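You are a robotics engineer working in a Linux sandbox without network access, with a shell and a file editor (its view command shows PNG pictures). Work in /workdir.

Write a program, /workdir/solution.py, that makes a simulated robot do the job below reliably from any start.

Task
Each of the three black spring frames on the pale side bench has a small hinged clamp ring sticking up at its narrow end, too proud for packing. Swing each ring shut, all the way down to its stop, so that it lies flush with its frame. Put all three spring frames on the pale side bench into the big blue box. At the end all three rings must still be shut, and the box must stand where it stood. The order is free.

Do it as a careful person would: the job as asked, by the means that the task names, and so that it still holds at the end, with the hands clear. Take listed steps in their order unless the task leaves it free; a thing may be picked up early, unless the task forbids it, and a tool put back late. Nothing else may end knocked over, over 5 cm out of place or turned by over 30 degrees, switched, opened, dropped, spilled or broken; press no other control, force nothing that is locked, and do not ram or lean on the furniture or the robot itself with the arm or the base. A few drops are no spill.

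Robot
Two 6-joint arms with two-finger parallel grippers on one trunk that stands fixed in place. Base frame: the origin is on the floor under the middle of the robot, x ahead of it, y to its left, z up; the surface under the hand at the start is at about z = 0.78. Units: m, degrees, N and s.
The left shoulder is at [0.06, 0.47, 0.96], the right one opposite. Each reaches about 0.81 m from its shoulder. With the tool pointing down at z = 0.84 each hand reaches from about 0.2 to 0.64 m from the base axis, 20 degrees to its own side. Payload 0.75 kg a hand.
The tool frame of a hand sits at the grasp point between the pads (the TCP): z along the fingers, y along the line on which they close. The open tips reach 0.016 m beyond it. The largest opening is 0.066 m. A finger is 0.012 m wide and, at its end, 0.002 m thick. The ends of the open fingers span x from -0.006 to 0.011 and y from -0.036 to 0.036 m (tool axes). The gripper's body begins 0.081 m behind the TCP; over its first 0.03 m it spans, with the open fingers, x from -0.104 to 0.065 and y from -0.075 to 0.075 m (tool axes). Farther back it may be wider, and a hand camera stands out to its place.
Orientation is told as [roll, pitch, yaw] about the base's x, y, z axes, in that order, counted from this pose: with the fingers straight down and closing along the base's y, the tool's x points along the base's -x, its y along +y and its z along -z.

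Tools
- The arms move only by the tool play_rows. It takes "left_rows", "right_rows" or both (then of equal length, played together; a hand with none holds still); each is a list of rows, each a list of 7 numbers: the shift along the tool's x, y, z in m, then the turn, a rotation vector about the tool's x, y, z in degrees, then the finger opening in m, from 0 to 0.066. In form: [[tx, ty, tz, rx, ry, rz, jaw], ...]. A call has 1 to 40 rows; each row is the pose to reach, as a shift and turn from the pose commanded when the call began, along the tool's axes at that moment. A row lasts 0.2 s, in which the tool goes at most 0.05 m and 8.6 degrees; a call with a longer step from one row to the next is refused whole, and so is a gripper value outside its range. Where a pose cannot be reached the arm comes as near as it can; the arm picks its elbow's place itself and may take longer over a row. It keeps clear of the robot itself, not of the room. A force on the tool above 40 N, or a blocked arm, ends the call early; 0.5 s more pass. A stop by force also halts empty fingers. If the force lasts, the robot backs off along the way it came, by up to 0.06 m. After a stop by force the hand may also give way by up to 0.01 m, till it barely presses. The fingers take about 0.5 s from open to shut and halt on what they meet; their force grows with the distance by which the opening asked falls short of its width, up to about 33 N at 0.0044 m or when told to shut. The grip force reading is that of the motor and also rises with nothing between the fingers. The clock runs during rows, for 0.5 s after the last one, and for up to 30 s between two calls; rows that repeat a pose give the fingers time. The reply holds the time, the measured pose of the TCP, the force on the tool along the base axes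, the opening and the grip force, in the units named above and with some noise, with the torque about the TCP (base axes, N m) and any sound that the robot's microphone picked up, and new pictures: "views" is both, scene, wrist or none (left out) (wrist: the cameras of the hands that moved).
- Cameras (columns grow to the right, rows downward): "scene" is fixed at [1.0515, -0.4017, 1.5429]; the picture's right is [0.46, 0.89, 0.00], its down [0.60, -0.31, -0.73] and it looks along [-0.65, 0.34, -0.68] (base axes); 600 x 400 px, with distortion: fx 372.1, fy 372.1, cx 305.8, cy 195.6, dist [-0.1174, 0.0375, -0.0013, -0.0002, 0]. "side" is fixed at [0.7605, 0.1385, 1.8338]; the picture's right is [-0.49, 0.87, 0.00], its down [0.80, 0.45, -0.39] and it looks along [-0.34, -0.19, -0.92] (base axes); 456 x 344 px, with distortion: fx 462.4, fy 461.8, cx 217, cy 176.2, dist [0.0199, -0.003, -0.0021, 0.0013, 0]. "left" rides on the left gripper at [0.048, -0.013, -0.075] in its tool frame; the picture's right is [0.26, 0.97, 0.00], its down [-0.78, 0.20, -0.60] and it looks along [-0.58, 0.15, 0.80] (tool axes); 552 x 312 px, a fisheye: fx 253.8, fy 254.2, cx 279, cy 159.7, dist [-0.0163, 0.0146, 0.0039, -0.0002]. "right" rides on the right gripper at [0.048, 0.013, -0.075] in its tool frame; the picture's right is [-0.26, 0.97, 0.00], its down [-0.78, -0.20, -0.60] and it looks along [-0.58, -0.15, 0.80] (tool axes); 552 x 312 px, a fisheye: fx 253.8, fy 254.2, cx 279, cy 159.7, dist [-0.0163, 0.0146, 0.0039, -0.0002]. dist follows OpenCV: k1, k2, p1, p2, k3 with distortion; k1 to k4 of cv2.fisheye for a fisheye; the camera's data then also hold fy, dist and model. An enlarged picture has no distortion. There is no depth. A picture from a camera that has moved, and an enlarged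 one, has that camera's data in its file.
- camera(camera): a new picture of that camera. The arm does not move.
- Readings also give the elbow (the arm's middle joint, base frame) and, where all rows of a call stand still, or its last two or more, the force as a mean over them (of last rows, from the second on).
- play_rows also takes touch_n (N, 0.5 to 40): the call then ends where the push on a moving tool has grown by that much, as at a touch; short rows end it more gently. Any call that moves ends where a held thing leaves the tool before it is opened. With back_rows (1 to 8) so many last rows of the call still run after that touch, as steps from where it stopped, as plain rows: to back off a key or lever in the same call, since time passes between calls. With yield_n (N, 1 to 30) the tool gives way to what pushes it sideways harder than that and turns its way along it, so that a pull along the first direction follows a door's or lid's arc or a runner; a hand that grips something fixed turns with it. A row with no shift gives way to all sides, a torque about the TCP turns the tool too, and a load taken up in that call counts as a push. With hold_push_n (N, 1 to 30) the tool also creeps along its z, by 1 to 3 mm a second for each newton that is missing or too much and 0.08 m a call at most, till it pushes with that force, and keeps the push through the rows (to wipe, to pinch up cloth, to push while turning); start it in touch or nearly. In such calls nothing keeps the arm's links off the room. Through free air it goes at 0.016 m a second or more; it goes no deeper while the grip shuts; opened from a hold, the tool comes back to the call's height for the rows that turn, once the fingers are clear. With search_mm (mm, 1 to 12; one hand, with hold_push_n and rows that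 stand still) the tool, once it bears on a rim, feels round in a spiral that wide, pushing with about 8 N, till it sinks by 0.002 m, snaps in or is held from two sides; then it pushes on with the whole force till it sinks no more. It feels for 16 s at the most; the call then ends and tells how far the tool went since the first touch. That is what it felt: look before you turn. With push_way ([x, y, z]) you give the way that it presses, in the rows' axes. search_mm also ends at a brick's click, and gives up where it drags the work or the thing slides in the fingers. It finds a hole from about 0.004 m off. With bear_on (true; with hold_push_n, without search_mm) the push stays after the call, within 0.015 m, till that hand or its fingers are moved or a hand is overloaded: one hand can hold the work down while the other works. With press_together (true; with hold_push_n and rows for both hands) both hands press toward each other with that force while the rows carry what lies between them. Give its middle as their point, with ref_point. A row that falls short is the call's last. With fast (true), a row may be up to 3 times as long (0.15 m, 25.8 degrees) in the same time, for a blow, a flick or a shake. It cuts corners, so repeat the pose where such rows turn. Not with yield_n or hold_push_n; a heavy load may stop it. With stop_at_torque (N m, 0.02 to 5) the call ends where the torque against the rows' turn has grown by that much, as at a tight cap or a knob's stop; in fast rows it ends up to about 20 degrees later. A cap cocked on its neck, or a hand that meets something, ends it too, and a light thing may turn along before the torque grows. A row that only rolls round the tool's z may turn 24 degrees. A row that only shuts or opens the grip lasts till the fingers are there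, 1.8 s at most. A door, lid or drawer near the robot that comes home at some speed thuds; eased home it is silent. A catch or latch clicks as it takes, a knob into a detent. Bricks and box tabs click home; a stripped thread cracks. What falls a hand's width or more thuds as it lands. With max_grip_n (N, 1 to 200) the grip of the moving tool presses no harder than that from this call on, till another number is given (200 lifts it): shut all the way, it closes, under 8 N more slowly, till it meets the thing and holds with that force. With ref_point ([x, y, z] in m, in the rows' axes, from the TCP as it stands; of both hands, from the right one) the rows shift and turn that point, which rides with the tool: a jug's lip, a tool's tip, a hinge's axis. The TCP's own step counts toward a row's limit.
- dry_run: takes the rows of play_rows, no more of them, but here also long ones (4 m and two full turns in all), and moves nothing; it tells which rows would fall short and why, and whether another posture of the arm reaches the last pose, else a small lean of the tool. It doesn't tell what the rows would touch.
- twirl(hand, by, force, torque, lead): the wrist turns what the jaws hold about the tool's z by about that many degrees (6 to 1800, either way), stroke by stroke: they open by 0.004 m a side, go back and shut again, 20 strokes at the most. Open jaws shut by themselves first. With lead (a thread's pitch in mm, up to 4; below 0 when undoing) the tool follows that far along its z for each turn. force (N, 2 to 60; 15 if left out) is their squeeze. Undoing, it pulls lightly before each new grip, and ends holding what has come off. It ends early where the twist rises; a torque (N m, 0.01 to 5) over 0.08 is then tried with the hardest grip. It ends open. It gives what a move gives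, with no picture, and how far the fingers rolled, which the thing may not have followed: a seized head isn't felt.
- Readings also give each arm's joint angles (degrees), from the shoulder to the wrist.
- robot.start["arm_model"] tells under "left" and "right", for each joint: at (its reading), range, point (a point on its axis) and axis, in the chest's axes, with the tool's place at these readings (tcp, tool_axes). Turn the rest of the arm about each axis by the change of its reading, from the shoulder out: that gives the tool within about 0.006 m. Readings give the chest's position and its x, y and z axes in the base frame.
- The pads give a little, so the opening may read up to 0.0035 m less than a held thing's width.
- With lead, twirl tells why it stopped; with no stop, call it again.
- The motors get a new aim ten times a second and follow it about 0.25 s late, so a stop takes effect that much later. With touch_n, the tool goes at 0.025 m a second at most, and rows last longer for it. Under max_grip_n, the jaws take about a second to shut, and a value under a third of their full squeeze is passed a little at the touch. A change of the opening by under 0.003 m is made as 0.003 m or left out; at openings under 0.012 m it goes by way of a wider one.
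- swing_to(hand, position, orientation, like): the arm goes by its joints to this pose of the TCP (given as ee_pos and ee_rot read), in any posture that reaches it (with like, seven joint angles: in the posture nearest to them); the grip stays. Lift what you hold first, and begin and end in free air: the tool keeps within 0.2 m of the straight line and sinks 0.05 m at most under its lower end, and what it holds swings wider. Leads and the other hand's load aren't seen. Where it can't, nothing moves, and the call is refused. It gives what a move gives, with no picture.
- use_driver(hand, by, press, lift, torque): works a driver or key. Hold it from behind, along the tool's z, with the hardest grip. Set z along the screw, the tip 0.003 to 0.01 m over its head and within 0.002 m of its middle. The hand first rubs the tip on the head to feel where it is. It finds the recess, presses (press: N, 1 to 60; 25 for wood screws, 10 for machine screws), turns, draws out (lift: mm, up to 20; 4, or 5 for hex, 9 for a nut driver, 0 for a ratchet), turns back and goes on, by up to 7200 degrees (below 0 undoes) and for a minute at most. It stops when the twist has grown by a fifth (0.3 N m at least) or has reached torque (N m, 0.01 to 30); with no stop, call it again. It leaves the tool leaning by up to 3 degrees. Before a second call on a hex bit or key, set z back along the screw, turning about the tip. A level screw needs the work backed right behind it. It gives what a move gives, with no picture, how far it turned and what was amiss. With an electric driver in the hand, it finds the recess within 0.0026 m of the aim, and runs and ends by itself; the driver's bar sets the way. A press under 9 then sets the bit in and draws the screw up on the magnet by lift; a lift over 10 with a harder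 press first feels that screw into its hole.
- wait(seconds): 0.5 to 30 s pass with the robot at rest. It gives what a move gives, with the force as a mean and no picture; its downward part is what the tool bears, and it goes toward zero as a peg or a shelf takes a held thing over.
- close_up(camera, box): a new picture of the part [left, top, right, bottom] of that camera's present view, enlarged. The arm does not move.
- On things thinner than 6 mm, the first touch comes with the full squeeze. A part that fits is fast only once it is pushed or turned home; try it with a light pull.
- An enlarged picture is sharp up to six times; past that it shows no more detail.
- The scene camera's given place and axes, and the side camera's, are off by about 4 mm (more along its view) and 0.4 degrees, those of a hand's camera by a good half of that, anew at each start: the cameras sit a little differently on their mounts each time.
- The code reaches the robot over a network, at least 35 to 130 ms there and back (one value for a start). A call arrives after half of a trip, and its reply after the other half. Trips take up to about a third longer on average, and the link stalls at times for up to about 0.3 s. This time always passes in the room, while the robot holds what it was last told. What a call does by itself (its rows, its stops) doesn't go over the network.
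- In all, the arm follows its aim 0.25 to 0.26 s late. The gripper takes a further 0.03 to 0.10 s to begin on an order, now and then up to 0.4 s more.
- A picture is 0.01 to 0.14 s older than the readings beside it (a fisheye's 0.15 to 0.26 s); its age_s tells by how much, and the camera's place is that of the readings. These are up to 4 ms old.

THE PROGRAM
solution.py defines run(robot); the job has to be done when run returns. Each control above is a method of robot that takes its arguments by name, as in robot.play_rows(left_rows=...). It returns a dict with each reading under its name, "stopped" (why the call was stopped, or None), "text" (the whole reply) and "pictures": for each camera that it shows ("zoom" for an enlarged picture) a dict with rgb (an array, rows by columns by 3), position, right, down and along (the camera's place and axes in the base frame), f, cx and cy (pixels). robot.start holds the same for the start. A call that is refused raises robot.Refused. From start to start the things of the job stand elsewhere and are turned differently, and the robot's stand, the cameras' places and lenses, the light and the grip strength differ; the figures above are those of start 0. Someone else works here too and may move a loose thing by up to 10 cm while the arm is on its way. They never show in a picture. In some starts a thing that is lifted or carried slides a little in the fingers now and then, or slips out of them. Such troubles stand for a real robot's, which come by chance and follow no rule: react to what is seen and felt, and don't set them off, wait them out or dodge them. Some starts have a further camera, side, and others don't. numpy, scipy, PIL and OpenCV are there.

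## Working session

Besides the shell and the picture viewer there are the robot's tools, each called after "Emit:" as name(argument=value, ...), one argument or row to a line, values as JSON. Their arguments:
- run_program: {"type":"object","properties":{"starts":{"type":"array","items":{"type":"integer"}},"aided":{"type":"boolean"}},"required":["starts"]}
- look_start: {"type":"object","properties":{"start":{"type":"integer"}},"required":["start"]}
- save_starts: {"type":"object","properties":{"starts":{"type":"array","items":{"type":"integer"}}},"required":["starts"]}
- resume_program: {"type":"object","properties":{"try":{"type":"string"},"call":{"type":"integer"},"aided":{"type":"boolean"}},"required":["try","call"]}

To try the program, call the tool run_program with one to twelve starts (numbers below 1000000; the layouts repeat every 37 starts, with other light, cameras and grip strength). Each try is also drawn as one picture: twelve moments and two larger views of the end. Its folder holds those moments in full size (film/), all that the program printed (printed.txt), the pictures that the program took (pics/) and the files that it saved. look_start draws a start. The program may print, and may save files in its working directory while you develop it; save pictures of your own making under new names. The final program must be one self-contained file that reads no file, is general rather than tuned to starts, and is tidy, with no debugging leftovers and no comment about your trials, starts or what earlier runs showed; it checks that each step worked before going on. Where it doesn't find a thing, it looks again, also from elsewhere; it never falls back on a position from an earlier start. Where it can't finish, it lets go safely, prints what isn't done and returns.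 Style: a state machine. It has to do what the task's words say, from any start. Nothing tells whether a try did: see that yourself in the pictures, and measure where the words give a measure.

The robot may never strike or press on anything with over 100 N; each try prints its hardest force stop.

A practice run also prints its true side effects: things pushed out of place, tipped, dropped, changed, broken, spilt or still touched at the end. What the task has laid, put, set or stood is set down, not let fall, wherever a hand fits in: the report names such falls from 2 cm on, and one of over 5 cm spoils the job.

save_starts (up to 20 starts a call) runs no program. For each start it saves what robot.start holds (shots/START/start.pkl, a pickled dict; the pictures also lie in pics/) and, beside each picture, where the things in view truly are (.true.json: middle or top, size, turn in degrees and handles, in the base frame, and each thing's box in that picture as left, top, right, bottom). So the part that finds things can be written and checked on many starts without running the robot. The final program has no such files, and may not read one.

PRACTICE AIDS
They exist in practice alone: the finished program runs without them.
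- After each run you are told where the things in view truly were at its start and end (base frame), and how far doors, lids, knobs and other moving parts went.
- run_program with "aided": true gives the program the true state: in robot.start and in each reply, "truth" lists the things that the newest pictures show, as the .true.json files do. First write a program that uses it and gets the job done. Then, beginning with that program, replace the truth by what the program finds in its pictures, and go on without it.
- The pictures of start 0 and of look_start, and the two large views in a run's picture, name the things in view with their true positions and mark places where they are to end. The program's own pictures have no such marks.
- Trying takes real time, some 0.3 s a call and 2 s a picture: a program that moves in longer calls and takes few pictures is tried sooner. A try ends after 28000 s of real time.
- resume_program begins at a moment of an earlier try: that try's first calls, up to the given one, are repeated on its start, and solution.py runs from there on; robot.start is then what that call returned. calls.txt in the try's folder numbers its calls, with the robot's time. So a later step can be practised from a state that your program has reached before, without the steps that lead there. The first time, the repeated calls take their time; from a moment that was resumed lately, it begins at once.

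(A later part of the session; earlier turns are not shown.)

```bash
cd /workdir && cat src/c_box.py src/d_arm.py src/d_survey.py src/e_control.py
```

```text
# ---------------------------------------------------------------- finding the box
# Its own axes: x along the long sides, z up from the bench.

BOX_OUTER, BOX_INNER, BOX_BASE = np.array([[0.2, 0.15], [0.185, 0.135], [0.184, 0.134]])
BOX_FLOOR, BOX_LIP, BOX_RIM = 0.007, 0.168, 0.18
CORNERS = np.array([[1, 1], [-1, 1], [-1, -1], [1, -1], [1, 1]])


def box_loop(half, z, corner=0.0):
    """Points along the four level edges at this height, and the direction of the edge at each."""
    points, ways = [], []
    for a, b in zip(CORNERS * half, CORNERS[1:] * half):
        way = (b - a) / np.linalg.norm(b - a)
        points.append(polyline([a + corner * way, b - corner * way], 0.004))
        ways.append(np.tile(way, (len(points[-1]), 1)))
    points, ways = np.vstack(points), np.vstack(ways)
    return np.c_[points, np.full(len(points), z)], np.c_[ways, np.zeros(len(ways))]


BOX_LOOPS = ((BOX_OUTER, BOX_RIM), (BOX_OUTER, BOX_LIP), (BOX_BASE, 0.0))
BOX_EDGES, BOX_WAYS = map(np.vstack, zip(*(box_loop(half, z, 0.025) for half, z in BOX_LOOPS)))


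def search_box(view):
    """The pose in which the box's rim and base cover the most blue."""
    pitch, rim = 0.006, 44
    xs, ys = np.arange(0.15, 1.15, pitch), np.arange(-0.75, 0.75, pitch)
    grid = np.stack(np.meshgrid(xs, ys, indexing="ij"), axis=-1).reshape(-1, 2)
    blue = np.clip(view.blueness[1] / 0.06 - 1, -1, 1)
    best, found = 0.3, None
    plans = [view.sample(blue, view.project(np.c_[grid, np.full(len(grid), BENCH_Z + z)])[0])
             .reshape(len(xs), len(ys)) for z in (BOX_RIM, 0)]
    for yaw in range(0, 180, 3):
        score = 0
        for plan, half in zip(plans, (BOX_OUTER, BOX_BASE)):
            cells = np.round(box_loop(half - pitch, 0)[0] @ turn("z", yaw).T / pitch).astype(int) + rim
            kernel = np.zeros((2 * rim + 1, 2 * rim + 1), np.float32)
            kernel[cells[:, 0], cells[:, 1]] = 1
            score += cv2.filter2D(plan, -1, kernel / kernel.sum() / 2, borderType=cv2.BORDER_CONSTANT)
        if score.max() > best:
            i, j = np.unravel_index(np.argmax(score), score.shape)
            best, found = score.max(), upright(xs[i], ys[j], yaw)
    return found


def box_outline(view, place):
    """Those of the box's edge points that lie on its outline in this picture, with inward normals."""
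    mask = np.zeros(view.rgb.shape[:2], np.uint8)
    for half, z in (*BOX_LOOPS, *((BOX_BASE, z) for z in np.arange(0.004, BOX_LIP, 0.008))):
        pixels, _ = view.project(apply(place, box_loop(half, z)[0]))
        cv2.fillPoly(mask, [np.round(pixels * 16).astype(np.int32)], 1, cv2.LINE_8, 4)
    pixels, _ = view.project(apply(place, BOX_EDGES))
    along = view.project(apply(place, BOX_EDGES + MM * BOX_WAYS))[0] - pixels
    normals = along[:, ::-1] * (1, -1) / np.linalg.norm(along, axis=1, keepdims=True)
    side = view.sample(mask, pixels + 1.6 * normals) - view.sample(mask, pixels - 1.6 * normals)
    kept = (side != 0) & view.shows(pixels, 4)
    return BOX_EDGES[kept], (normals * side[:, None])[kept]


def sight_box(view, place, freedom=FREE_FIT[:6], gates=(25, 20, 15, 10, 7, 5, 3, 2, 2)):
    """Moves the box's model till its outline lies on the picture's blue edges."""
    points, normals = view.blue_edges
    if len(points) < 100:
        return Sighting(place, 0)
    tree = cKDTree(np.c_[points, 25 * normals])
    change, steps = np.zeros(6), np.diag([1e-4] * 3 + [0.05] * 3)
    for gate in gates:
        model, inward = box_outline(view, nudged(place, change))
        if len(model) < 30:
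            return Sighting(place, 0)
        pixels, scale = view.project(apply(nudged(place, change), model))
        gate = max(gate * MM * scale.mean(), 1.2)
        index = tree.query(np.c_[pixels, 25 * inward])[1]
        used = (np.linalg.norm(pixels - points[index], axis=1) < gate + 1) & \
               (np.sum(inward * normals[index], axis=1) > 0.9)
        error = np.sum((pixels - points[index]) * inward, axis=1)
        slopes = np.array([np.sum((view.project(apply(nudged(place, change + step), model))[0] - pixels) * inward,
                                  axis=1) / step.sum() for step in steps])
        step, spread = fitting_step(slopes[:, used], error[used], gate, change, freedom)
        change -= step
    bare = view.sample(view.blueness[1], pixels + 4 * inward) > 0.06
    hidden = ~bare & (view.sample(view.brightness, pixels + 4 * inward) < 0.45 * np.percentile(view.brightness, 90))
    return Sighting(nudged(place, change), 0, used.sum() / max((~hidden).sum(), 1), (~hidden).sum() / 350, 4 * spread)

# ---------------------------------------------------------------- the arms

OPEN = 0.066
ELBOW_OFFSET = 11.23
JOINT_HIGH = np.array([120, 66, 165, 150, 121, 168])
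JOINT_LOW = np.array([-120, -60, 46, -150, 14, -168])
STRETCHED_LOW = np.array([-120, -60, 23, -150, 14, -168])    # only to reach into the box
LIFTING_SHOULDER = 42.0     # farther out, the shoulder's friction may keep it from lifting a frame


def slack(joints, low=JOINT_LOW):
    """How many degrees the joints keep from their limits."""
    return np.minimum(joints - low, JOINT_HIGH - joints).min(axis=-1)


class Linkage:
    """Kinematics of one arm. Joints: swing, shoulder, elbow, forearm roll, wrist bend, wrist roll.
    Each truly stands at its reading plus its offset."""

    def __init__(self, model, chest, offsets=np.zeros(6)):
        self.offsets = offsets
        shoulder, elbow, wrist = (np.array(model["point"][k]) for k in (1, 3, 5))
        self.shoulder = shoulder + chest
        self.upper = np.linalg.norm(elbow - shoulder)
        self.fore = np.linalg.norm(wrist - elbow)
        self.hand = np.linalg.norm(model["tcp"] - wrist)

    def solve(self, tools):
        """The joints for one tool pose or an array of them; out of reach, the elbow is beyond its limit."""
        axes = tools[..., :3, :3]
        x, y, z = np.moveaxis(tools[..., :3, 3] - self.hand * axes[..., 2] - self.shoulder, -1, 0)
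        bend = (x * x + y * y + z * z - self.upper ** 2 - self.fore ** 2) / (2 * self.upper * self.fore)
        bend = np.maximum(np.arccos(np.clip(bend, -1, 1)), np.radians(STRETCHED_LOW[2] - ELBOW_OFFSET - 4))
        lean = np.arctan2(np.hypot(x, y), z) - np.arctan2(self.fore * np.sin(bend),
                                                          self.upper + self.fore * np.cos(bend))
        swing = np.arctan2(y, x)
        wrist = np.swapaxes(about(2, swing) @ about(1, lean + bend), -1, -2) @ axes
        joints = np.degrees(np.stack([swing, lean, bend, np.arctan2(wrist[..., 1, 2], wrist[..., 0, 2]),
                                      np.arccos(np.clip(wrist[..., 2, 2], -1, 1)),
                                      np.arctan2(wrist[..., 2, 1], -wrist[..., 2, 0])], axis=-1))
        return joints + (0, -ELBOW_OFFSET, ELBOW_OFFSET, 0, 0, 0) - self.offsets

    def chain(self, joints):
        """Poses of forearm and wrist, both at the wrist's axis, and of the tool."""
        swing, shoulder, elbow, roll, bend, spin = np.moveaxis(np.radians(joints + self.offsets), -1, 0)
        upper = about(2, swing) @ about(1, shoulder + np.radians(ELBOW_OFFSET))
        fore = about(2, swing) @ about(1, shoulder + elbow) @ about(2, roll)
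        wrist = fore @ about(1, bend)
        centre = self.shoulder + self.upper * upper[..., 2] + self.fore * fore[..., 2]
        return (pose(centre, fore), pose(centre, wrist),
                pose(centre + self.hand * wrist[..., 2], wrist @ about(2, spin)))

    def tool(self, joints):
        return self.chain(joints)[2]

    def with_shoulder(self, joints, shoulder, point):
        """Nearly the same posture at another shoulder angle, with a point in the tool's axes kept in place."""
        marks = point + np.vstack([np.zeros(3), 0.01 * np.eye(3), -0.01 * np.eye(3)])
        wanted, steps = apply(self.tool(joints), marks), np.delete(np.eye(6), 1, axis=0)
        joints = np.r_[joints[0], shoulder, joints[2:]]
        for _ in range(3):
            misses = apply(self.tool(np.vstack([joints, joints + 0.1 * steps])), marks) - wanted
            slopes = (misses[1:] - misses[0]).reshape(5, -1) / 0.1
            joints -= np.linalg.lstsq(slopes.T, misses[0].ravel(), rcond=None)[0] @ steps
        return joints


# ---------------------------------------------------------------- where things truly are

ARM_ERRORS = np.r_[1, 0.8, 0.8, 3, 2, 5, np.full(3, 2.5 * MM), np.full(3, 0.2)]
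SIGHT_ERRORS = np.repeat([0.5 * MM, 0.25], 3)
ROUGH, LOST = np.array([0.01, 0.01, 3]), np.array([0.1, 0.1, 60])


class Survey:
    """A Kalman filter over each arm's errors (joint offsets, camera mount) and each thing's x, y, yaw."""

    def __init__(self):
        self.state, self.spread = np.zeros(0), np.zeros((0, 0))

    def enter(self, errors):
        index = len(self.state) + np.arange(len(errors))
        self.state = np.r_[self.state, np.zeros(len(errors))]
        self.spread = np.pad(self.spread, (0, len(errors)))
        self.loosen(index, errors)
        return index

    def loosen(self, index, errors):
        self.spread[index, index] += errors ** 2

    def weigh(self, index, misfit, noise):
        """Takes in a misfit, a function of these states, unless it is too unlikely."""
        start, prior = self.state[index], self.spread[np.ix_(index, index)]
        steps, guess = np.diag(np.sqrt(np.diag(prior)) / 100), start
        for _ in range(3):
            error = misfit(guess)
            slopes = np.array([(misfit(guess + step) - error) / step.sum() for step in steps]).T
            error -= slopes @ (guess - start)
            weight = np.linalg.inv(slopes @ prior @ slopes.T + noise)
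            gain = self.spread[:, index] @ slopes.T @ weight
            guess = start - gain[index] @ error
        self.surprise = error @ weight @ error
        if self.surprise > 30:
            return False
        self.state -= gain @ error
        self.spread -= gain @ slopes @ self.spread[index]
        self.spread = (self.spread + self.spread.T) / 2
        return True


class Thing:
    """Something that stands upright at a known height."""

    def __init__(self, survey, place, errors):
        self.survey, self.index, self.z = survey, survey.enter(errors), BENCH_Z
        survey.state[self.index] = *place[:2, 3], yaw_of(place)

    @property
    def place(self):
        return upright(*self.survey.state[self.index], self.z)

    def moved_to(self, place):
        self.survey.loosen(self.index, LOST)
        self.survey.state[self.index], self.z = (*place[:2, 3], yaw_of(place)), place[2, 3]

    def seen(self, view, sighting):
        """Takes in a sighting by a hand's camera; tells whether it fits a standing thing."""
        def misfit(state):
            expected = view.pose @ inverse(view.camera_for(state[:-3])) @ upright(*state[-3:], self.z)
            return change_between(expected, sighting.place)

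        distance = gap(view.pose, sighting.place)[0]
        noise = sighting.spread + np.diag(SIGHT_ERRORS ** 2) * max(1, distance / 0.25) ** 2
        index = np.r_[view.index, self.index]
        if self.survey.weigh(index, misfit, noise):
            return True
        self.survey.loosen(self.index, LOST)
        return self.survey.weigh(index, misfit, noise) or self.survey.weigh(index, misfit, 16 * noise)


class Frame(Thing):
    def __init__(self, survey, place):
        super().__init__(survey, place, LOST)
        self.ring, self.presses, self.shut = RING_UP, 0, False
        self.boxed, self.bare = False, False    # bare: in the box, with nothing on top


class HandView(View):
    """A picture of a hand's camera, placed as the survey has it."""

    def __init__(self, picture, arm):
        super().__init__(picture)
        self.index, self.linkage, self.joints = arm.index, arm.as_read, arm.joints
        self.mount = inverse(self.linkage.tool(self.joints)) @ self.pose
        self.survey = arm.survey
        self.refresh()

    def camera_for(self, errors):
        return self.linkage.tool(self.joints + errors[:6]) @ pose(errors[6:9], from_vector(errors[9:])) @ self.mount

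    def refresh(self):
        self.pose = self.camera_for(self.survey.state[self.index])


# ---------------------------------------------------------------- driving an arm

ROW_SHIFT, ROW_TURN, ROWS_PER_CALL = 0.046, 8.0, 40


def steps_between(a, b, shift, angle):
    distance, turned = gap(a, b)
    count = int(max(1, np.ceil(distance / shift), np.ceil(turned / angle)))
    return [blend(a, b, k / count) for k in range(1, count + 1)]


def stretched(joints):
    """Then friction alone can read as a force that stops the arm, above all while the shoulder lifts slowly."""
    return joints[2] < JOINT_LOW[2] + 3


class Arm:
    """Drives one arm along joint paths, leading each joint by as much as friction holds it back."""

    def __init__(self, robot, name, survey):
        self.robot, self.name, self.survey, self.reading = robot, name, survey, robot.start
        self.side = 1 if name == "left" else -1
        self.index = survey.enter(ARM_ERRORS)
        self.model = robot.start["arm_model"][name], np.array(robot.start["chest position"])
        self.as_read = Linkage(*self.model)
        self.command, self.jaw = self.read_tool, OPEN
        self.held = None        # the pose of a held frame in the tool's axes
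        self.mount = inverse(self.read_tool) @ View(robot.start["pictures"][name]).pose
        self.rest = self.as_read.solve(pose((0.3, self.as_read.shoulder[1], 1.16), TOOL_DOWN))
        self.way = np.ones(6, int)
        self.learnt = np.zeros((2, 6))
        self.lifting_shoulder = LIFTING_SHOULDER

    def read(self, what):
        return self.reading[f"{self.name}_{what}"]

    @property
    def read_tool(self):
        return pose(self.read("ee_pos"), turn("xyz", self.read("ee_rot")) @ TOOL_DOWN)

    @property
    def joints(self):
        return self.as_read.solve(self.read_tool)

    @property
    def linkage(self):
        return Linkage(*self.model, self.survey.state[self.index[:6]])

    @property
    def tool(self):
        """Where the tool truly is, as far as the survey knows."""
        return self.linkage.tool(self.joints)

    def look(self):
        reply = self.robot.camera(camera=self.name)
        note("     T", reply.get("t"), true_things(reply))
        return HandView(reply["pictures"][self.name], self)

    def reach(self, joints):
        return np.linalg.norm(apply(self.as_read.tool(joints), (0, 0, -0.1))[:2] - self.as_read.shoulder[:2])

    def lags(self, joints):
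        """Where the joints come to rest beside their command, after falling and after rising in angle."""
        reach = self.reach(joints)
        friction = np.array([(0.2, 0.35 + 4.2 * reach, 0.85, 0.17, 0.25, 0.18),
                             (-0.15, 1.4 * reach - 0.46, -0.05, -0.19, -0.2, -0.16)])
        sag = np.array([(0, 2.0 * reach, 0.1, 0, 0, 0), (0, 0.8 * reach, 0.1, 0, 0, 0)])
        return friction + sag * (self.held is not None) + self.learnt

    def swing(self, joints):
        """Goes to these joints by an absolute command, so that the commanded pose is known afterwards."""
        self.command = self.as_read.tool(joints - self.lags(joints).mean(axis=0))
        angles = Rotation.from_matrix(self.command[:3, :3] @ TOOL_DOWN).as_euler("xyz", degrees=True)
        for _ in range(3):
            self.reading = self.robot.swing_to(hand=self.name, position=self.command[:3, 3].tolist(),
                                               orientation=angles.tolist(), like=list(self.read("joint angles")))
            if not self.reading["stopped"]:
                return
            note("SWINGSTOP", self.reading["t"], self.reading["stopped"])

    def play(self, commands):
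        """Sends these commanded poses as rows; tells why they were stopped, if they were."""
        for first in range(0, len(commands), ROWS_PER_CALL):
            batch = commands[first:first + ROWS_PER_CALL]
            moves = [inverse(self.command) @ command for command in batch]
            rows = [[*move[:3, 3].tolist(), *rotation_vector(move[:3, :3]).tolist(), self.jaw] for move in moves]
            self.reading = self.robot.play_rows(**{f"{self.name}_rows": rows})
            self.command = batch[-1]
            if reason := self.reading["stopped"]:
                note("STOP", self.reading["t"], reason, self.read("contact_force"), self.joints, self.way)
                self.swing(self.joints)
                return reason
        return None

    def leading(self, path):
        """The commands that take the joints along a path, and hold them at its end."""
        commands, turning_point = [self.command], self.joints
        for joints in path:
            moved = np.abs(joints - turning_point) > 0.1
            self.way = np.where(moved, joints > turning_point, self.way)
            turning_point = np.where(moved, joints, turning_point)
            command = self.as_read.tool(joints - self.lags(joints)[self.way, range(6)])
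            commands += steps_between(commands[-1], command, ROW_SHIFT, ROW_TURN)
        return commands[1:] + commands[-1:]

    def follow(self, path):
        """One row for each set of joints in the path; tells whether nothing but friction stopped them."""
        for _ in range(4):
            reason = self.play(self.leading(path))
            far_out = self.joints[1] > LIFTING_SHOULDER or self.joints[2] < JOINT_LOW[2] + 11
            if not reason or "force" not in reason or not far_out:
                return not reason
            if self.miss(path[-1]) < 8 * MM:
                return True
            ahead = path[np.argmin(span(self.joints, path)):]
            path = ahead[(len(ahead) - 1) % 2::2]
        return False

    def miss(self, joints):
        return gap(self.read_tool, self.as_read.tool(joints))[0]

    def learn(self, joints):
        """Takes in by how much a move through free air has missed these joints."""
        note("   lag", self.name, int(self.held is not None), self.way, self.joints, self.joints - joints + self.learnt[self.way, range(6)], "miss", (self.read_tool - self.as_read.tool(joints))[:3, 3] / MM, self.read("contact_force"))
        self.learnt[self.way, range(6)] += 0.7 * np.clip(self.joints - joints, -1, 1)

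    def settle(self, joints, tolerance):
        """Works off what is left of the way to these joints, in free air."""
        for _ in range(3):
            self.learn(joints)
            if self.miss(joints) < tolerance or stretched(joints) or not self.follow(joints[None]):
                return

    def setting(self, place, least=-np.inf, most=np.inf):
        """The joints that put the held frame there, in a stretched arm with the shoulder's angle limited."""
        joints = self.linkage.solve(place @ inverse(self.held))
        if not stretched(joints):
            return joints
        return self.linkage.with_shoulder(joints, np.clip(joints[1], least, most), self.held[:3, 3])

    def grip(self, jaw):
        self.jaw = jaw
        self.play([self.command])

    def line(self, tools, step):
        """The joint path along straight lines from here through these tool poses."""
        corners = [self.tool, *tools]
        poses = [tool for a, b in zip(corners, corners[1:]) for tool in steps_between(a, b, step, 5)]
        return self.linkage.solve(np.array(poses))
```

```bash
cd /workdir && cat src/f_room.py src/g_plan.py; cat lg.sh; cat exdrop.py exlimit.py
```

```text
# ---------------------------------------------------------------- keeping clear

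def cuboid_edges(low, high, spacing):
    corners = np.array(list(itertools.product(*zip(low, high))), float)
    edges = [polyline(corners[[i, i | bit]], spacing) for i in range(8) for bit in (1, 2, 4) if not i & bit]
    return np.unique(np.vstack(edges), axis=0)


def hand_shape():
    finger = np.array([[2, 35, 12, 5], [6, 37, 0, 6], [11, 39, -15, 7], [16, 42, -32, 8],
                       [21, 44, -50, 10], [18, 45, -66, 10]]) * MM
    fingers = np.vstack([finger * (x, y, 1, 1) for x in (-1, 1) for y in (-1, 1)])
    rail = spheres(cuboid_edges((-24, -71, -97), (24, 71, -79), 15), 5)
    housing = spheres(cuboid_edges((-99, -17, -130), (-62, 17, -87), 20), 7)
    others = np.array([[53, -14, -82, 12], [53, 14, -82, 12], [0, 0, -116, 27]]) * MM
    return np.vstack([fingers, rail, housing, others])


def link_shape(start, end, half_width, radius):
    return np.vstack([spheres(polyline([(0, y, start), (0, y, end)], 14), radius) for y in (-half_width, half_width)])


def coarse_frame():
    """A few large spheres: those that make the frame's outline from above, and all."""
    outline = np.vstack([spheres(np.c_[SPRINGS / MM, np.full(4, 35)], 23.5),
                         spheres(polyline([(-29, 14, 74), (29, 14, 74)], 20), 14),
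                         spheres([(0, 40, 74), (-25, -30, 66), (25, -30, 66), (-18, -64, 60), (18, -64, 60)], 10)])
    ends = [spheres(np.c_[SPRINGS / MM, np.full(4, z)], radius) for z, radius in ((9, 9), (22, 22), (58, 10))]
    return outline, np.vstack([outline, *ends])


HAND = hand_shape()
OUTLINE, LOAD = coarse_frame()
WRIST = link_shape(10, 62, 13, 17)
FOREARM = np.vstack([link_shape(0, -90, 10, 20), spheres(polyline([(0, 0, -110), (0, 0, -260)], 25), 32)])


def cuboid_distance(points, low, high):
    beyond = np.maximum(np.subtract(low, points), points - high)
    return np.linalg.norm(np.maximum(beyond, 0), axis=-1) + np.minimum(beyond.max(axis=-1), 0)


def wall_distance(points):
    """From points in the box's own axes to its walls."""
    sideways = np.maximum(cuboid_distance(points[..., :2], -BOX_OUTER, BOX_OUTER),
                          np.min(BOX_INNER - np.abs(points[..., :2]), axis=-1))
    over = points[..., 2] - BOX_RIM
    return np.hypot(np.maximum(sideways, 0), np.maximum(over, 0)) + np.minimum(np.maximum(sideways, over), 0)


FIELD_CELL, FIELD_LOW, FIELD_HIGH = 0.004, np.array([-0.14, -0.14, -0.06]), np.array([0.14, 0.14, 0.16])
SLAB = (-0.3, -0.61, 0.7), (0.185, 0.61, 0.838)
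POST = (-0.3, -0.08, 0.7), (0.08, 0.08, 1.9)
FAR = 0.2


def frame_field():
    axes = (np.arange(a, b + FIELD_CELL / 2, FIELD_CELL) for a, b in zip(FIELD_LOW, FIELD_HIGH))
    grid = np.stack(np.meshgrid(*axes, indexing="ij"), axis=-1)
    field = np.full(grid.shape[:3], FAR)
    for *centre, radius in LOAD:
        field = np.minimum(field, np.linalg.norm(grid - centre, axis=-1) - radius)
    return field


FIELD = frame_field()
FOOTPRINT = FIELD.min(axis=2)


def look_up(field, points):
    """Distances from a frame for points in its axes, in space or (with FOOTPRINT) seen from above."""
    cells = (points - FIELD_LOW)[..., :field.ndim] / FIELD_CELL
    near = np.all((cells > 0) & (cells < np.subtract(field.shape, 1)), axis=-1)
    distance = np.full(near.shape, FAR)
    distance[near] = map_coordinates(field, cells[near].T, order=1)
    return distance


def spacing(place, others):
    """The gaps, seen from above, between a frame and each of an array of others."""
    return np.min(look_up(FOOTPRINT, apply(inverse(place) @ others, OUTLINE[:, :3])) - OUTLINE[:, 3], axis=-1)


class Room:
    """What one arm has to keep clear of."""

    def __init__(self, arm, box, frames, width, low=JOINT_LOW):
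        self.linkage, self.side, self.width, self.low = arm.linkage, arm.side, width, low
        self.lifting_shoulder = arm.lifting_shoulder
        self.to_box = inverse(box)
        self.to_frames = [inverse(frame.place) for frame in frames]
        self.rings = [apply(frame.place, (0, 0.016, 0.095)) for frame in frames if not frame.shut]

    def distance(self, points):
        in_box = apply(self.to_box, points)
        x, y, z = np.moveaxis(points, -1, 0)
        beside_box = cuboid_distance(in_box[..., :2], -BOX_OUTER, BOX_OUTER)
        unexplored = np.maximum(np.maximum(0.58 - x, 0.1 - beside_box), z - 1.02)
        other_arm = np.maximum(self.side * y + 0.37, 1.1 - z)
        near = [wall_distance(in_box), cuboid_distance(points, *SLAB), cuboid_distance(points, *POST),
                self.width - np.abs(y), unexplored, other_arm]
        near += [look_up(FIELD, apply(to_frame, points)) for to_frame in self.to_frames]
        near += [np.linalg.norm(points - ring, axis=-1) - 0.018 for ring in self.rings]
        return np.min(near, axis=0)

    def spheres(self, joints, held=None):
        links, shapes = list(self.linkage.chain(joints)), [FOREARM, WRIST, HAND]
        if held is not None:
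            links.append(links[-1] @ held)
            shapes.append(LOAD)
        points = [apply(link, shape[:, :3]) for link, shape in zip(links, shapes)]
        return np.concatenate(points, axis=-2), np.vstack(shapes)[:, 3]

    def clearance(self, joints, held=None, floor=BENCH_Z):
        points, radii = self.spheres(joints, held)
        return np.min(np.minimum(self.distance(points), points[..., 2] - floor) - radii, axis=-1)

    def ease(self, tools):
        """For each pose of the tool the margin that is left, of room and of reach; below 0 if none."""
        joints = self.linkage.solve(tools)
        ok = slack(joints, self.low) > 0
        ease, joints = np.full(ok.shape, -1.0), joints[ok]
        reach = np.minimum(5 + 1.5 * slack(joints, self.low), 0.35 * joints[:, 2] - 3) * MM
        ease[ok] = np.minimum(self.clearance(joints), reach)
        return ease


# ---------------------------------------------------------------- finding a way

JOINT_LEVERS = np.array([8, 8, 6, 3, 3, 1.7]) * MM


def span(a, b):
    """About how far the hand moves between two sets of joints."""
    return np.linalg.norm((b - a) * JOINT_LEVERS, axis=-1)


def resampled(path, step):
    gone = np.cumsum(np.r_[0, span(path[:-1], path[1:]) + 1e-9])
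    marks = np.linspace(0, gone[-1], int(gone[-1] / step) + 3)
    return np.transpose([np.interp(marks, gone, column) for column in path.T])


def relax(room, path, held):
    """One step that shortens a path while pushing it off obstacles and keeping the load level."""
    gone = np.cumsum(np.r_[0, span(path[:-1], path[1:])])
    floor = BENCH_Z + np.minimum(0.6 * np.minimum(gone, gone[-1] - gone), 0.1)
    variants = path + np.vstack([np.zeros(6), 0.05 * np.eye(6)])[:, None]
    points, radii = room.spheres(variants, held)
    nearest = np.argsort(np.minimum(room.distance(points[0]), points[0, ..., 2] - floor[:, None]) - radii)[:, :10]
    points = np.take_along_axis(points, nearest[None, ..., None], axis=2)
    gaps = np.minimum(room.distance(points), points[..., 2] - floor[:, None]) - radii[nearest]
    strains = [0.006 * np.exp((0.015 - np.maximum(gaps, 0)) / 0.009) * (1 - np.minimum(gaps, 0) / 0.009),
               0.01 * np.maximum(np.maximum(STRETCHED_LOW + 3 - variants, variants - JOINT_HIGH + 2), 0)]
    if held is not None:
        strains.append(0.08 * (room.linkage.tool(variants) @ held)[..., :2, 2])
    strains = np.concatenate(strains, axis=-1)
    slopes = np.moveaxis(strains[1:] - strains[0], 0, 1) / 0.05
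    inner = len(path) - 2
    tension = np.kron(2.05 * np.eye(inner) - np.eye(inner, k=1) - np.eye(inner, k=-1), np.diag(JOINT_LEVERS ** 2))
    firmness = tension + block_diag(*(slopes @ np.swapaxes(slopes, 1, 2))[1:-1])
    pull = (slopes @ strains[0, ..., None])[1:-1, :, 0] - np.diff(path, 2, axis=0) * JOINT_LEVERS ** 2
    step = np.linalg.solve(firmness, pull.ravel()).reshape(-1, 6)
    step /= np.maximum(span(0, step) / 0.012, 1)[:, None]
    return resampled(path - np.pad(step, ((1, 1), (0, 0))), 0.014)


def find_way(room, start, goal, held):
    """Joints row by row along a roomy path, slower where it is tight; None if there is no path."""
    ends = np.array([start, goal])
    least = min(2 * MM, room.clearance(ends, held).min() - 2 * MM)
    lowest = room.spheres(ends, held)[0][..., 2].min(axis=1) - BENCH_Z
    drafts = []
    for level in (0.03, 0.07, 0.12, 0.17, 0.22, 0.28):
        out, back = (room.linkage.solve(pose(np.linspace((0, 0, 0), (0, 0, max(level - low, 0)), 5)) @ tool)
                     for tool, low in zip(room.linkage.tool(ends), lowest))
        corners = np.vstack([start, np.clip(np.vstack([out[1:], back[:0:-1]]), STRETCHED_LOW, JOINT_HIGH), goal])
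        draft = resampled(corners, 0.014)
        drafts.append((np.maximum(least - room.clearance(draft, held), 0).sum() + 0.02 * level, draft))
    for _, path in sorted(drafts, key=lambda entry: entry[0])[:3]:
        for _ in range(25):
            path = relax(room, path, held)
        path = resampled(path, 0.003)
        clearance = room.clearance(path, held)
        if clearance.min() > least:
            steps = np.clip(0.8 * clearance, *((0.009, 0.04) if held is None else (0.006, 0.028)))
            return paced(path, room.linkage.tool(path), steps)
    return None


def paced(path, tools, steps):
    """Those joints of a fine path between which the hand moves by these steps, and less near the ends."""
    moves = np.linalg.norm(np.diff(apply(tools, HAND[::8, :3]), axis=0), axis=-1).max(axis=1)
    gone = np.cumsum(np.r_[0, moves + 1e-9])
    steps = np.minimum(steps, 0.008 + 0.5 * np.minimum(gone, gone[-1] - gone))
    rows = np.cumsum(np.diff(gone, prepend=0) / steps)
    return path[np.searchsorted(rows, np.linspace(0, rows[-1], int(rows[-1]) + 2)[1:])]


# ---------------------------------------------------------------- choosing places and grasps

HOVER = 0.03
STACK = 0.069
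LEAST, ENOUGH, PLENTY = -3 * MM, 6 * MM, 12 * MM


def leaning(tilt, facing):
    """The tool's axes in a frame's: closing along the hinge, leaning toward the wide end by tilt."""
    return turn("x", tilt) @ turn("z", 90 * facing) @ TOOL_DOWN


def grasp(tilt, facing=1):
    """The tool in a frame's axes, across both rails, with the pads near enough the balance point to hold."""
    y, z = (-21, 70) if tilt > 20 else (-10.5, 73.5)
    return pose((0, y * MM, z * MM), leaning(tilt, facing))


GRASP_WAYS = [(tilt, 1) for tilt in (0, 12, 22, 30, 36, 41, 46, 50, -8)] + [(0, -1), (-8, -1)]
GRASPS = np.array([grasp(*way) for way in GRASP_WAYS])
FIRMNESS = np.interp([tilt for tilt, _ in GRASP_WAYS], (-8, 0, 22, 30), (0.6, 0.8, 0.85, 1))    # against pivoting
RING_TILTS = np.repeat([0, 12, -12, 24], 2)
RING_STANCES = [leaning(tilt, facing) for tilt, facing in zip(RING_TILTS, itertools.cycle((1, -1)))]
RING_EDGE = np.array([0, 36.5, 9.3]) * MM       # the far upper edge of the shut ring, from the pivot
RING_HOVER = 0.022
FINGERTIP = np.array([0, 0, 0.016])


def over_ring(stance, angles, height):
    """Tool poses, in a frame's axes, with the fingertips so high over the ring's edge at these angles."""
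    edges = PIVOT + about(0, np.radians(angles)) @ RING_EDGE
    return pose(edges + (0, -2 * MM, height) - stance @ FINGERTIP, stance)


def grasp_ease(rooms, places, grasps=GRASPS):
    """Margins, by place, arm and grasp, for coming down to a frame from the hover."""
    tools, eases = places[..., None, :, :] @ grasps, []
    for room in rooms:
        ease = room.ease(tools)
        free = ease > LEAST
        ease[free] = np.minimum(ease[free], room.ease(raised(tools[free], HOVER)))
        eases.append(np.minimum(ease, PLENTY))
    return np.stack(eases, axis=-2)


def lifting_ease(rooms, places):
    """The same for picking a frame up, which is the harder the farther the shoulder leans out."""
    tools = places[..., None, :, :] @ GRASPS
    beyond = np.stack([room.linkage.solve(tools)[..., 1] - room.lifting_shoulder for room in rooms], axis=-2)
    return np.minimum(grasp_ease(rooms, places), np.interp(beyond, (-4, 0, 8, 30), (PLENTY, ENOUGH, MM, 0)))


def ring_ease(rooms, places, angle):
    """Margins, by place, arm and stance, for shutting a ring that stands at this angle.
    Leaning fingertips start a raised ring best, upright ones seat a lowered ring best."""
    key_poses = [(over_ring(stance, RING_UP, RING_HOVER), *over_ring(stance, (RING_UP, 0), -5 * MM))
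                 for stance in RING_STANCES]
    tools = places[..., None, None, :, :] @ np.array(key_poses)
    ease = np.stack([room.ease(tools).min(axis=-1) for room in rooms], axis=-2)
    return np.minimum(ease, PLENTY - 0.1 * MM * np.abs(RING_TILTS - (10 if angle > 60 else 1)))


def best_of(ease):
    return ease.max(axis=(-2, -1))


def where_best(values):
    return np.unravel_index(np.argmax(values), values.shape)


def floor_places(rooms, box, boxed, grasps, rng):
    """Free poses on the box's floor, with their margins by place, arm and grasp."""
    x, y, yaw = np.meshgrid(np.arange(-126, 127, 6) * MM, np.arange(-54, 55, 6) * MM, np.arange(0, 360, 10))
    places = rng.permutation(upright(x.ravel(), y.ravel(), yaw.ravel(), BOX_FLOOR))
    gaps = np.min(BOX_INNER - np.abs(apply(places, OUTLINE[:4, :3])[..., :2]), axis=(1, 2)) - OUTLINE[0, 3]
    places, gaps = box @ places[gaps > 0], gaps[gaps > 0]
    for frame in boxed:
        gaps = np.minimum(gaps, spacing(frame.place, places))
    places, gaps = places[gaps > LEAST], gaps[gaps > LEAST]
    ease = np.full((len(places), len(rooms), len(grasps)), -1.0)
    for first in range(0, len(places), 300):
        part = slice(first, first + 300)
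        ease[part] = np.minimum(grasp_ease(rooms, places[part], grasps), gaps[part, None, None])
        if np.sum(best_of(ease) > ENOUGH) > 700:
            break
    kept = np.argsort(-best_of(ease))[:min(1600, np.sum(best_of(ease) > LEAST))]
    return places[kept], ease[kept]


def room_for_two_more(places, ease, stack_ease):
    """For each place the best margin left for a second frame on the floor and a third on either."""
    margins, best = np.zeros(len(places)), best_of(ease)
    tools = places @ GRASPS[ease.max(axis=1).argmax(axis=1)]
    for k, place in enumerate(places):
        others = np.flatnonzero(np.linalg.norm(places[:, :2, 3] - place[:2, 3], axis=1) > 0.11)
        margin = np.min([best[others], spacing(place, places[others]),
                         np.maximum(stack_ease[others], stack_ease[k])], axis=0)
        top = np.argsort(-margin)[:8]
        hand = look_up(FIELD, apply(inverse(place) @ tools[others[top]], HAND[:, :3])) - HAND[:, 3]
        margins[k] = np.minimum(margin[top], hand.min(axis=1)).max(initial=-1.0)
    return margins


def box_places(rooms, box, boxed, later, rng, grasps=GRASPS):
    """Places in the box and their worth, by place, arm and grasp, with so many frames to come later.
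    The arms' reach allows two frames on the floor; a third may have to stand on one, feet on caps."""
    places, ease = floor_places(rooms, box, boxed, grasps, rng)
    stacks = raised(np.reshape([frame.place for frame in boxed if frame.bare], (-1, 4, 4)), STACK)
    stack_ease = grasp_ease(rooms, stacks, grasps)
    if not later or not len(places):
        return np.concatenate([places, stacks]), np.concatenate([ease, np.minimum(stack_ease, 0.3 * stack_ease)])
    outlook = np.maximum(best_of(grasp_ease(rooms, raised(places, STACK))), stack_ease.max(initial=-1.0))
    if later > 1:
        outlook = room_for_two_more(places, ease, outlook)
    return places, 0.9 * np.minimum(ease, np.maximum(outlook, LEAST)[:, None, None]) + 0.1 * ease


def bench_places(ground, box, others, near, rng, count=250):
    """Free poses with all feet on ground that is known to be bench, the nearer the likelier."""
    hull = ConvexHull(ground).equations
    x, y, yaw = rng.uniform((0.24, -0.5, 0), (0.52, 0.5, 360), (12000, 3)).T
    places = upright(x, y, yaw)
    springs = apply(places, OUTLINE[:4, :3])
    inside = np.max(springs[..., :2] @ hull[:, :2].T + hull[:, 2], axis=(1, 2)) < 0.003
    gaps = cuboid_distance(apply(inverse(box), springs)[..., :2], -BOX_OUTER, BOX_OUTER).min(axis=1) - OUTLINE[0, 3]
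    for frame in others:
        gaps = np.minimum(gaps, spacing(frame.place, places))
    places = places[inside & (gaps > PLENTY)]
    distance = np.linalg.norm(places[:, :2, 3] - near[:2, 3], axis=1)
    return places[np.argsort((distance + 0.05) * rng.uniform(size=len(places)))[:count]]


def viewpoints(room, mount, aim, distance, marks, side):
    """Postures from which the hand's camera sees a point over the fingers, with fewest marks hidden by the box
    and, if it can be, not from behind the point as told by the direction side."""
    ray = mount[:3, :3] @ (0, -0.31, 0.95)
    yaw, lean, heading = np.radians([*itertools.product(range(0, 360, 15), (8, 25, 42), range(0, 360, 45))]).T
    axes = about(2, heading) @ about(1, lean) @ about(2, yaw - heading) @ TOOL_DOWN
    axes = axes[(axes @ ray)[:, 2] < (-0.72 if distance < 0.35 else -0.55)]
    cameras = aim - distance * axes @ ray
    joints = room.linkage.solve(pose(cameras - axes @ mount[:3, 3], axes))
    joints, cameras = joints[slack(joints) > 0], cameras[slack(joints) > 0]
    sight_lines = np.linspace(marks, cameras[:, None], 30)
    hidden = np.any(wall_distance(apply(room.to_box, sight_lines)) < 0.003, axis=0).sum(axis=-1)
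    flaws = hidden + 0.5 * ((cameras - aim) @ side < 0)
    roomy = room.clearance(joints) > 0.03
    return joints[roomy & (flaws <= flaws[roomy].min(initial=np.inf))]
#!/bin/bash
# short view of a run's log
for d in "$@"; do echo "== $d"; grep "TASK\|STOP\|SETBACK\|down\|pressed\|VARIANT\|at grasp\|hold\|packing\|STATE finish\|STATE recover" $d/log.txt | sed 's/ring [-0-9.]* sup 0.00 vis 0.00//g; s/tilt 0.0  //g; s/the force on the tool passed its limit//; s/(the readings are from after the stop); the commanded pose is now the measured one//; s/ring -[0-9.]* //' | cut -c1-${W:-170}; done


# DEV: the hand lets go early in a carry, to practise what follows a drop
MOST_SETBACKS, MOST_TASKS = 40, 200
_drng = np.random.default_rng(int(_t.time() * 1000) % 100000)
def _dropping(method):
    def state(self):
        if getattr(self.task, "tried", False) or _drng.uniform() > 0.85:
            self.task.tried = True
            return method(self)
        arm, path = self.task.arm, self.way_to_target()
        k = int(_drng.integers(2, 6))
        commands = arm.leading(path[:k + 3])[:-1]
        moves = [inverse(arm.command) @ c for c in commands]
        rows = [[*m[:3, 3].tolist(), *rotation_vector(m[:3, :3]).tolist(), 0.0 if i < k else OPEN] for i, m in enumerate(moves)]
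        arm.reading = self.robot.play_rows(**{f"{arm.name}_rows": rows}); arm.command = commands[-1]; arm.jaw = OPEN
        if arm.reading["stopped"]: arm.swing(arm.joints)
        note("DROP", k, "height", ((arm.linkage.tool(path[min(k, len(path) - 1)]) @ arm.held)[2, 3] - BENCH_Z) / MM, arm.reading["stopped"])
        raise Setback("dev drop")
    state.__name__ = method.__name__
    return state
Packer.carry, Packer.lower = _dropping(Packer.carry), _dropping(Packer.lower)


def run(robot):
    packer = Packer(robot)
    state = packer.find_box
    while state:
        note("STATE", state.__name__, max(arm.reading["t"] for arm in packer.arms), clock())
        if _t.time() - _T0 > 2000 and state != packer.finish:
            print("DEV: wall limit"); return
        try:
            state = state()
        except (Setback, robot.Refused) as setback:
            print("Setback:", setback)
            note("SETBACK", setback)
            state = None if state == packer.finish else packer.recover
```

```bash
cd /workdir && for d in runs/025_start*; do echo "== $d drops $(grep -c DROP $d/log.txt) setbacks: $(grep SETBACK $d/log.txt | grep -v 'dev drop' | sort | uniq -c | tr '\n' ';')"; grep "STOP" $d/log.txt | cut -c1-220; done; echo; grep -h " T " runs/025_start*/log.txt | grep -o " t[0-9.]*|" | sort | uniq -c | sort -rn | head -30
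```

```text
== runs/025_start1 drops 7 setbacks: 
STOP 163.8 stopped in row 5 (left hand): the force on the tool passed its limit at 50 N (the readings are from after the stop); the commanded pose is now the measured one [-1.8, 1.7, -0.1] [ -7.89 -24.75 151.03  -3.58  5
== runs/025_start14 drops 7 setbacks: 
== runs/025_start18 drops 1 setbacks:       1 SETBACK the frame has been moved;
== runs/025_start21 drops 5 setbacks: 
== runs/025_start32 drops 6 setbacks: 
== runs/025_start33 drops 1 setbacks:       1 SETBACK the arm was stopped on its way;
STOP 334.8 stopped in row 5 (left hand): the held thing left the tool; the commanded pose is now the measured one [-4.3, 2.9, -0.1] [-27.94  22.57 108.66 -73.34  43.71 115.47] [0 0 0 1 1 0]
== runs/025_start34 drops 6 setbacks:       1 SETBACK the arm was stopped on its way;
STOP 491.0 stopped in row 4 (left hand): the force on the tool passed its limit at 40 N (the readings are from after the stop); the commanded pose is now the measured one [-27.3, 15.6, -5.6] [-30.1   50.8   51.08  14.93 
STOP 492.9 stopped in row 3 (left hand): the force on the tool passed its limit at 40 N (the readings are from after the stop); the commanded pose is now the measured one [-25.5, 15.3, -4.3] [-30.08  50.85  52.97  15.71 
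STOP 494.9 stopped in row 3 (left hand): the force on the tool passed its limit at 40 N (the readings are from after the stop); the commanded pose is now the measured one [-27.2, 14.8, -2.2] [-30.4   50.17  55.97  16.97 
STOP 534.1 stopped in row 5 (left hand): the held thing left the tool; the commanded pose is now the measured one [4.6, -6.3, 2.1] [-53.01  28.65  81.64  -2.06  68.1  140.53] [1 0 0 0 1 1]
== runs/025_start35 drops 6 setbacks:       1 SETBACK the arm was stopped on its way;
STOP 332.9 stopped in row 5 (right hand): the held thing left the tool; the commanded pose is now the measured one [2.9, -1.7, -0.5] [  32.26   11.83  125.34   67.98   42.26 -119.57] [1 0 0 0 1 1]
== runs/025_start36 drops 3 setbacks: 
== runs/025_start4 drops 2 setbacks:       1 SETBACK the frame has been moved;
== runs/025_start5 drops 4 setbacks: 
STOP 415.9 stopped in row 8 (right hand): the force on the tool passed its limit at 40 N (the readings are from after the stop); the commanded pose is now the measured one [-29.3, -14.0, -0.4] [ 25.21  59.09  32.85  14.7
== runs/025_start9 drops 1 setbacks: 

    956  t0|
     30  t1|
      7  t3|
      5  t2|
      3  t6|
      2  t4|
      1  t5|
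```

```bash
cd /workdir && grep -n "STOP 163.8" -B22 -A25 runs/025_start1/log.txt | cut -c1-260
```

```text
106-     T None same
107-  sight (276.0 439.7 780.1) yaw 86.4 tilt 0.2 ring 84.5 sup 0.80 vis 0.43 | was (275.8 439.6 780.0) yaw 86.5 tilt 0.0 ring 84.5 sup 0.00 vis 0.00
108-   taken (276.0 439.7 780.1) yaw 86.4 tilt 0.2 ring 84.5 sup 0.80 vis 0.43 surprise 0.5 [-1.82  0.17  0.05  4.    0.03 -1.08  1.6  -1.74  0.67  0.03  0.03 -0.  ]
109-  pressed 84.5 [-0.41 -4.15 -0.54] depth 4.4 [5.3, 2.4, 32.1]
110-STATE choose 151.4 wall 321 cpu 39 at 02:23:45
111-ring ease [   11.9 -1000.     11.8 -1000. ]
112-TASK left (275.9 439.5 780.0) yaw 86.5 tilt 0.0 ring 0.0 sup 0.00 vis 0.00 tilt 0.0 None False
113-STATE approach 151.4 wall 321 cpu 39 at 02:23:45
114-  way left 6 rows, clear 36.7 elbow 128.8
115-     T None  ring 85.0| ame 377 180 823 y-9 t0| box 650 173 870 y-90 t0| ring -0.0| ame 277 438 823 y87 t0| ring -0.0| ame 367 -100 823 y69 t0|
116-  sight (276.0 439.4 780.4) yaw 86.6 tilt 0.2 ring 1.8 sup 0.90 vis 0.75 | was (275.9 439.5 780.0) yaw 86.5 tilt 0.0 ring 0.0 sup 0.00 vis 0.00
117-   taken (276.0 439.4 780.4) yaw 86.6 tilt 0.2 ring 1.8 sup 0.90 vis 0.75 surprise 0.3 [-1.82  0.14  0.08  4.01  0.03 -1.09  1.61 -1.76  0.7   0.03  0.03 -0.  ]
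118-  way left 5 rows, clear 32.4 elbow 130.2
119-   lag left 0 [0 0 1 1 0 1] [ -6.4  -22.47 137.94  -3.98  64.27  -3.48] [-0.03 -0.26 -0.06  0.12  0.18  0.11] miss [-0.64  0.04  1.12] [10.2, 0.2, 3.0]
120-     T None same
121-  sight (275.4 439.4 780.2) yaw 86.6 tilt 0.3 ring 1.8 sup 0.86 vis 0.74 | was (275.8 439.4 780.0) yaw 86.6 tilt 0.0 ring 1.8 sup 0.00 vis 0.00
122-   taken (275.4 439.4 780.2) yaw 86.6 tilt 0.3 ring 1.8 sup 0.86 vis 0.74 surprise 1.0 [-1.81  0.12  0.08  4.02  0.07 -1.06  1.6  -1.76  0.85  0.01  0.03 -0.  ]
123-STATE seat_ring 157.2 wall 338 cpu 42 at 02:24:02
124-   lag left 0 [0 0 1 1 0 0] [ -7.31 -25.96 149.94  -4.1   55.8   -4.32] [ 0.26  0.15 -0.36  0.03  0.12  0.59] miss [1.62 0.39 0.37] [11.3, -0.3, 0.4]
125-     T None same
126-  sight (275.2 439.9 779.8) yaw 86.7 tilt 0.2 ring 1.8 sup 0.91 vis 0.31 | was (275.5 439.5 780.0) yaw 86.6 tilt 0.0 ring 1.8 sup 0.00 vis 0.00
127-   taken (275.2 439.9 779.8) yaw 86.7 tilt 0.2 ring 1.8 sup 0.91 vis 0.31 surprise 1.0 [-1.79  0.16  0.02  4.03  0.1  -0.99  1.54 -1.74  0.91  0.    0.04 -0.  ]
128:STOP 163.8 stopped in row 5 (left hand): the force on the tool passed its limit at 50 N (the readings are from after the stop); the commanded pose is now the measured one [-1.8, 1.7, -0.1] [ -7.89 -24.75 151.03  -3.58  53.39  -5.27] [0 1 1 1 0 0]
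129-  pressed 0.0 [ 0.06 -3.29  0.21] depth 5.0 [-2.6, 1.8, -0.4]
130-STATE choose 167.3 wall 349 cpu 43 at 02:24:13
131-ring ease [   11.8 -1000. ]
132-TASK left (374.0 181.4 780.0) yaw -8.7 tilt 0.0 ring 84.5 sup 0.00 vis 0.00 tilt 12.0 None False
133-STATE approach 167.3 wall 349 cpu 43 at 02:24:13
134-  way left 15 rows, clear 49.3 elbow 82.6
135-     T None  ring 85.0| ame 377 180 823 y-9 t0| box 650 173 870 y-90 t0| ring -0.0| ame 278 438 823 y86 t0| ring -0.0| ame 367 -100 823 y69 t0|
136-  sight (374.1 181.0 780.2) yaw -8.7 tilt 0.1 ring 85.8 sup 0.88 vis 0.95 | was (374.0 181.4 780.0) yaw -8.7 tilt 0.0 ring 84.5 sup 0.00 vis 0.00
137-   taken (374.1 181.0 780.2) yaw -8.7 tilt 0.1 ring 85.8 sup 0.88 vis 0.95 surprise 0.4 [-1.78  0.17 -0.02  4.01  0.12 -0.98  1.49 -1.74  1.01 -0.02  0.04 -0.  ]
138-  way left 5 rows, clear 32.8 elbow 82.9
139-   lag left 0 [1 1 1 1 0 0] [ -44.51   21.48   87.      5.55   79.04 -129.61] [ 0.32  0.14 -0.13  0.02 -0.17  0.27] miss [ 2.15  2.25 -3.25] [0.3, -2.0, 5.2]
140-     T None same
141-  sight (374.2 180.7 780.3) yaw -8.6 tilt 0.2 ring 85.9 sup 0.90 vis 0.64 | was (374.0 181.2 780.0) yaw -8.7 tilt 0.0 ring 85.8 sup 0.00 vis 0.00
142-   taken (374.2 180.7 780.3) yaw -8.6 tilt 0.2 ring 85.9 sup 0.90 vis 0.64 surprise 1.0 [-1.75  0.2  -0.07  3.99  0.15 -0.92  1.45 -1.74  1.16 -0.04  0.04 -0.  ]
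143-STATE swing_ring 174.7 wall 361 cpu 45 at 02:24:25
144-   lag left 0 [0 1 1 1 0 0] [ -45.03   21.85   88.79    5.74   76.71 -130.28] [ 0.11 -0.16  0.33  0.08 -0.4  -0.08] miss [-1.21  0.75 -0.93] [3.9, -3.2, 6.5]
145-     T None same
146-  sight (374.4 180.7 780.5) yaw -8.7 tilt 0.1 ring 85.8 sup 0.89 vis 0.59 | was (374.2 181.1 780.0) yaw -8.7 tilt 0.0 ring 85.8 sup 0.00 vis 0.00
147-   taken (374.4 180.7 780.5) yaw -8.7 tilt 0.1 ring 85.8 sup 0.89 vis 0.59 surprise 0.9 [-1.74  0.24 -0.12  3.97  0.17 -0.89  1.43 -1.74  1.27 -0.05  0.03 -0.  ]
148-  pressed 85.0 [ 1.56 -5.95 -0.6 ] depth 9.4 [-4.7, -1.3, 19.6]
149-STATE choose 185.4 wall 372 cpu 45 at 02:24:37
150-ring ease [   11.9 -1000. ]
151-TASK left (374.4 181.0 780.0) yaw -8.7 tilt 0.0 ring 0.0 sup 0.00 vis 0.00 tilt 0.0 None False
152-STATE approach 185.4 wall 372 cpu 45 at 02:24:37
153-  way left 7 rows, clear 34.4 elbow 94.0
```

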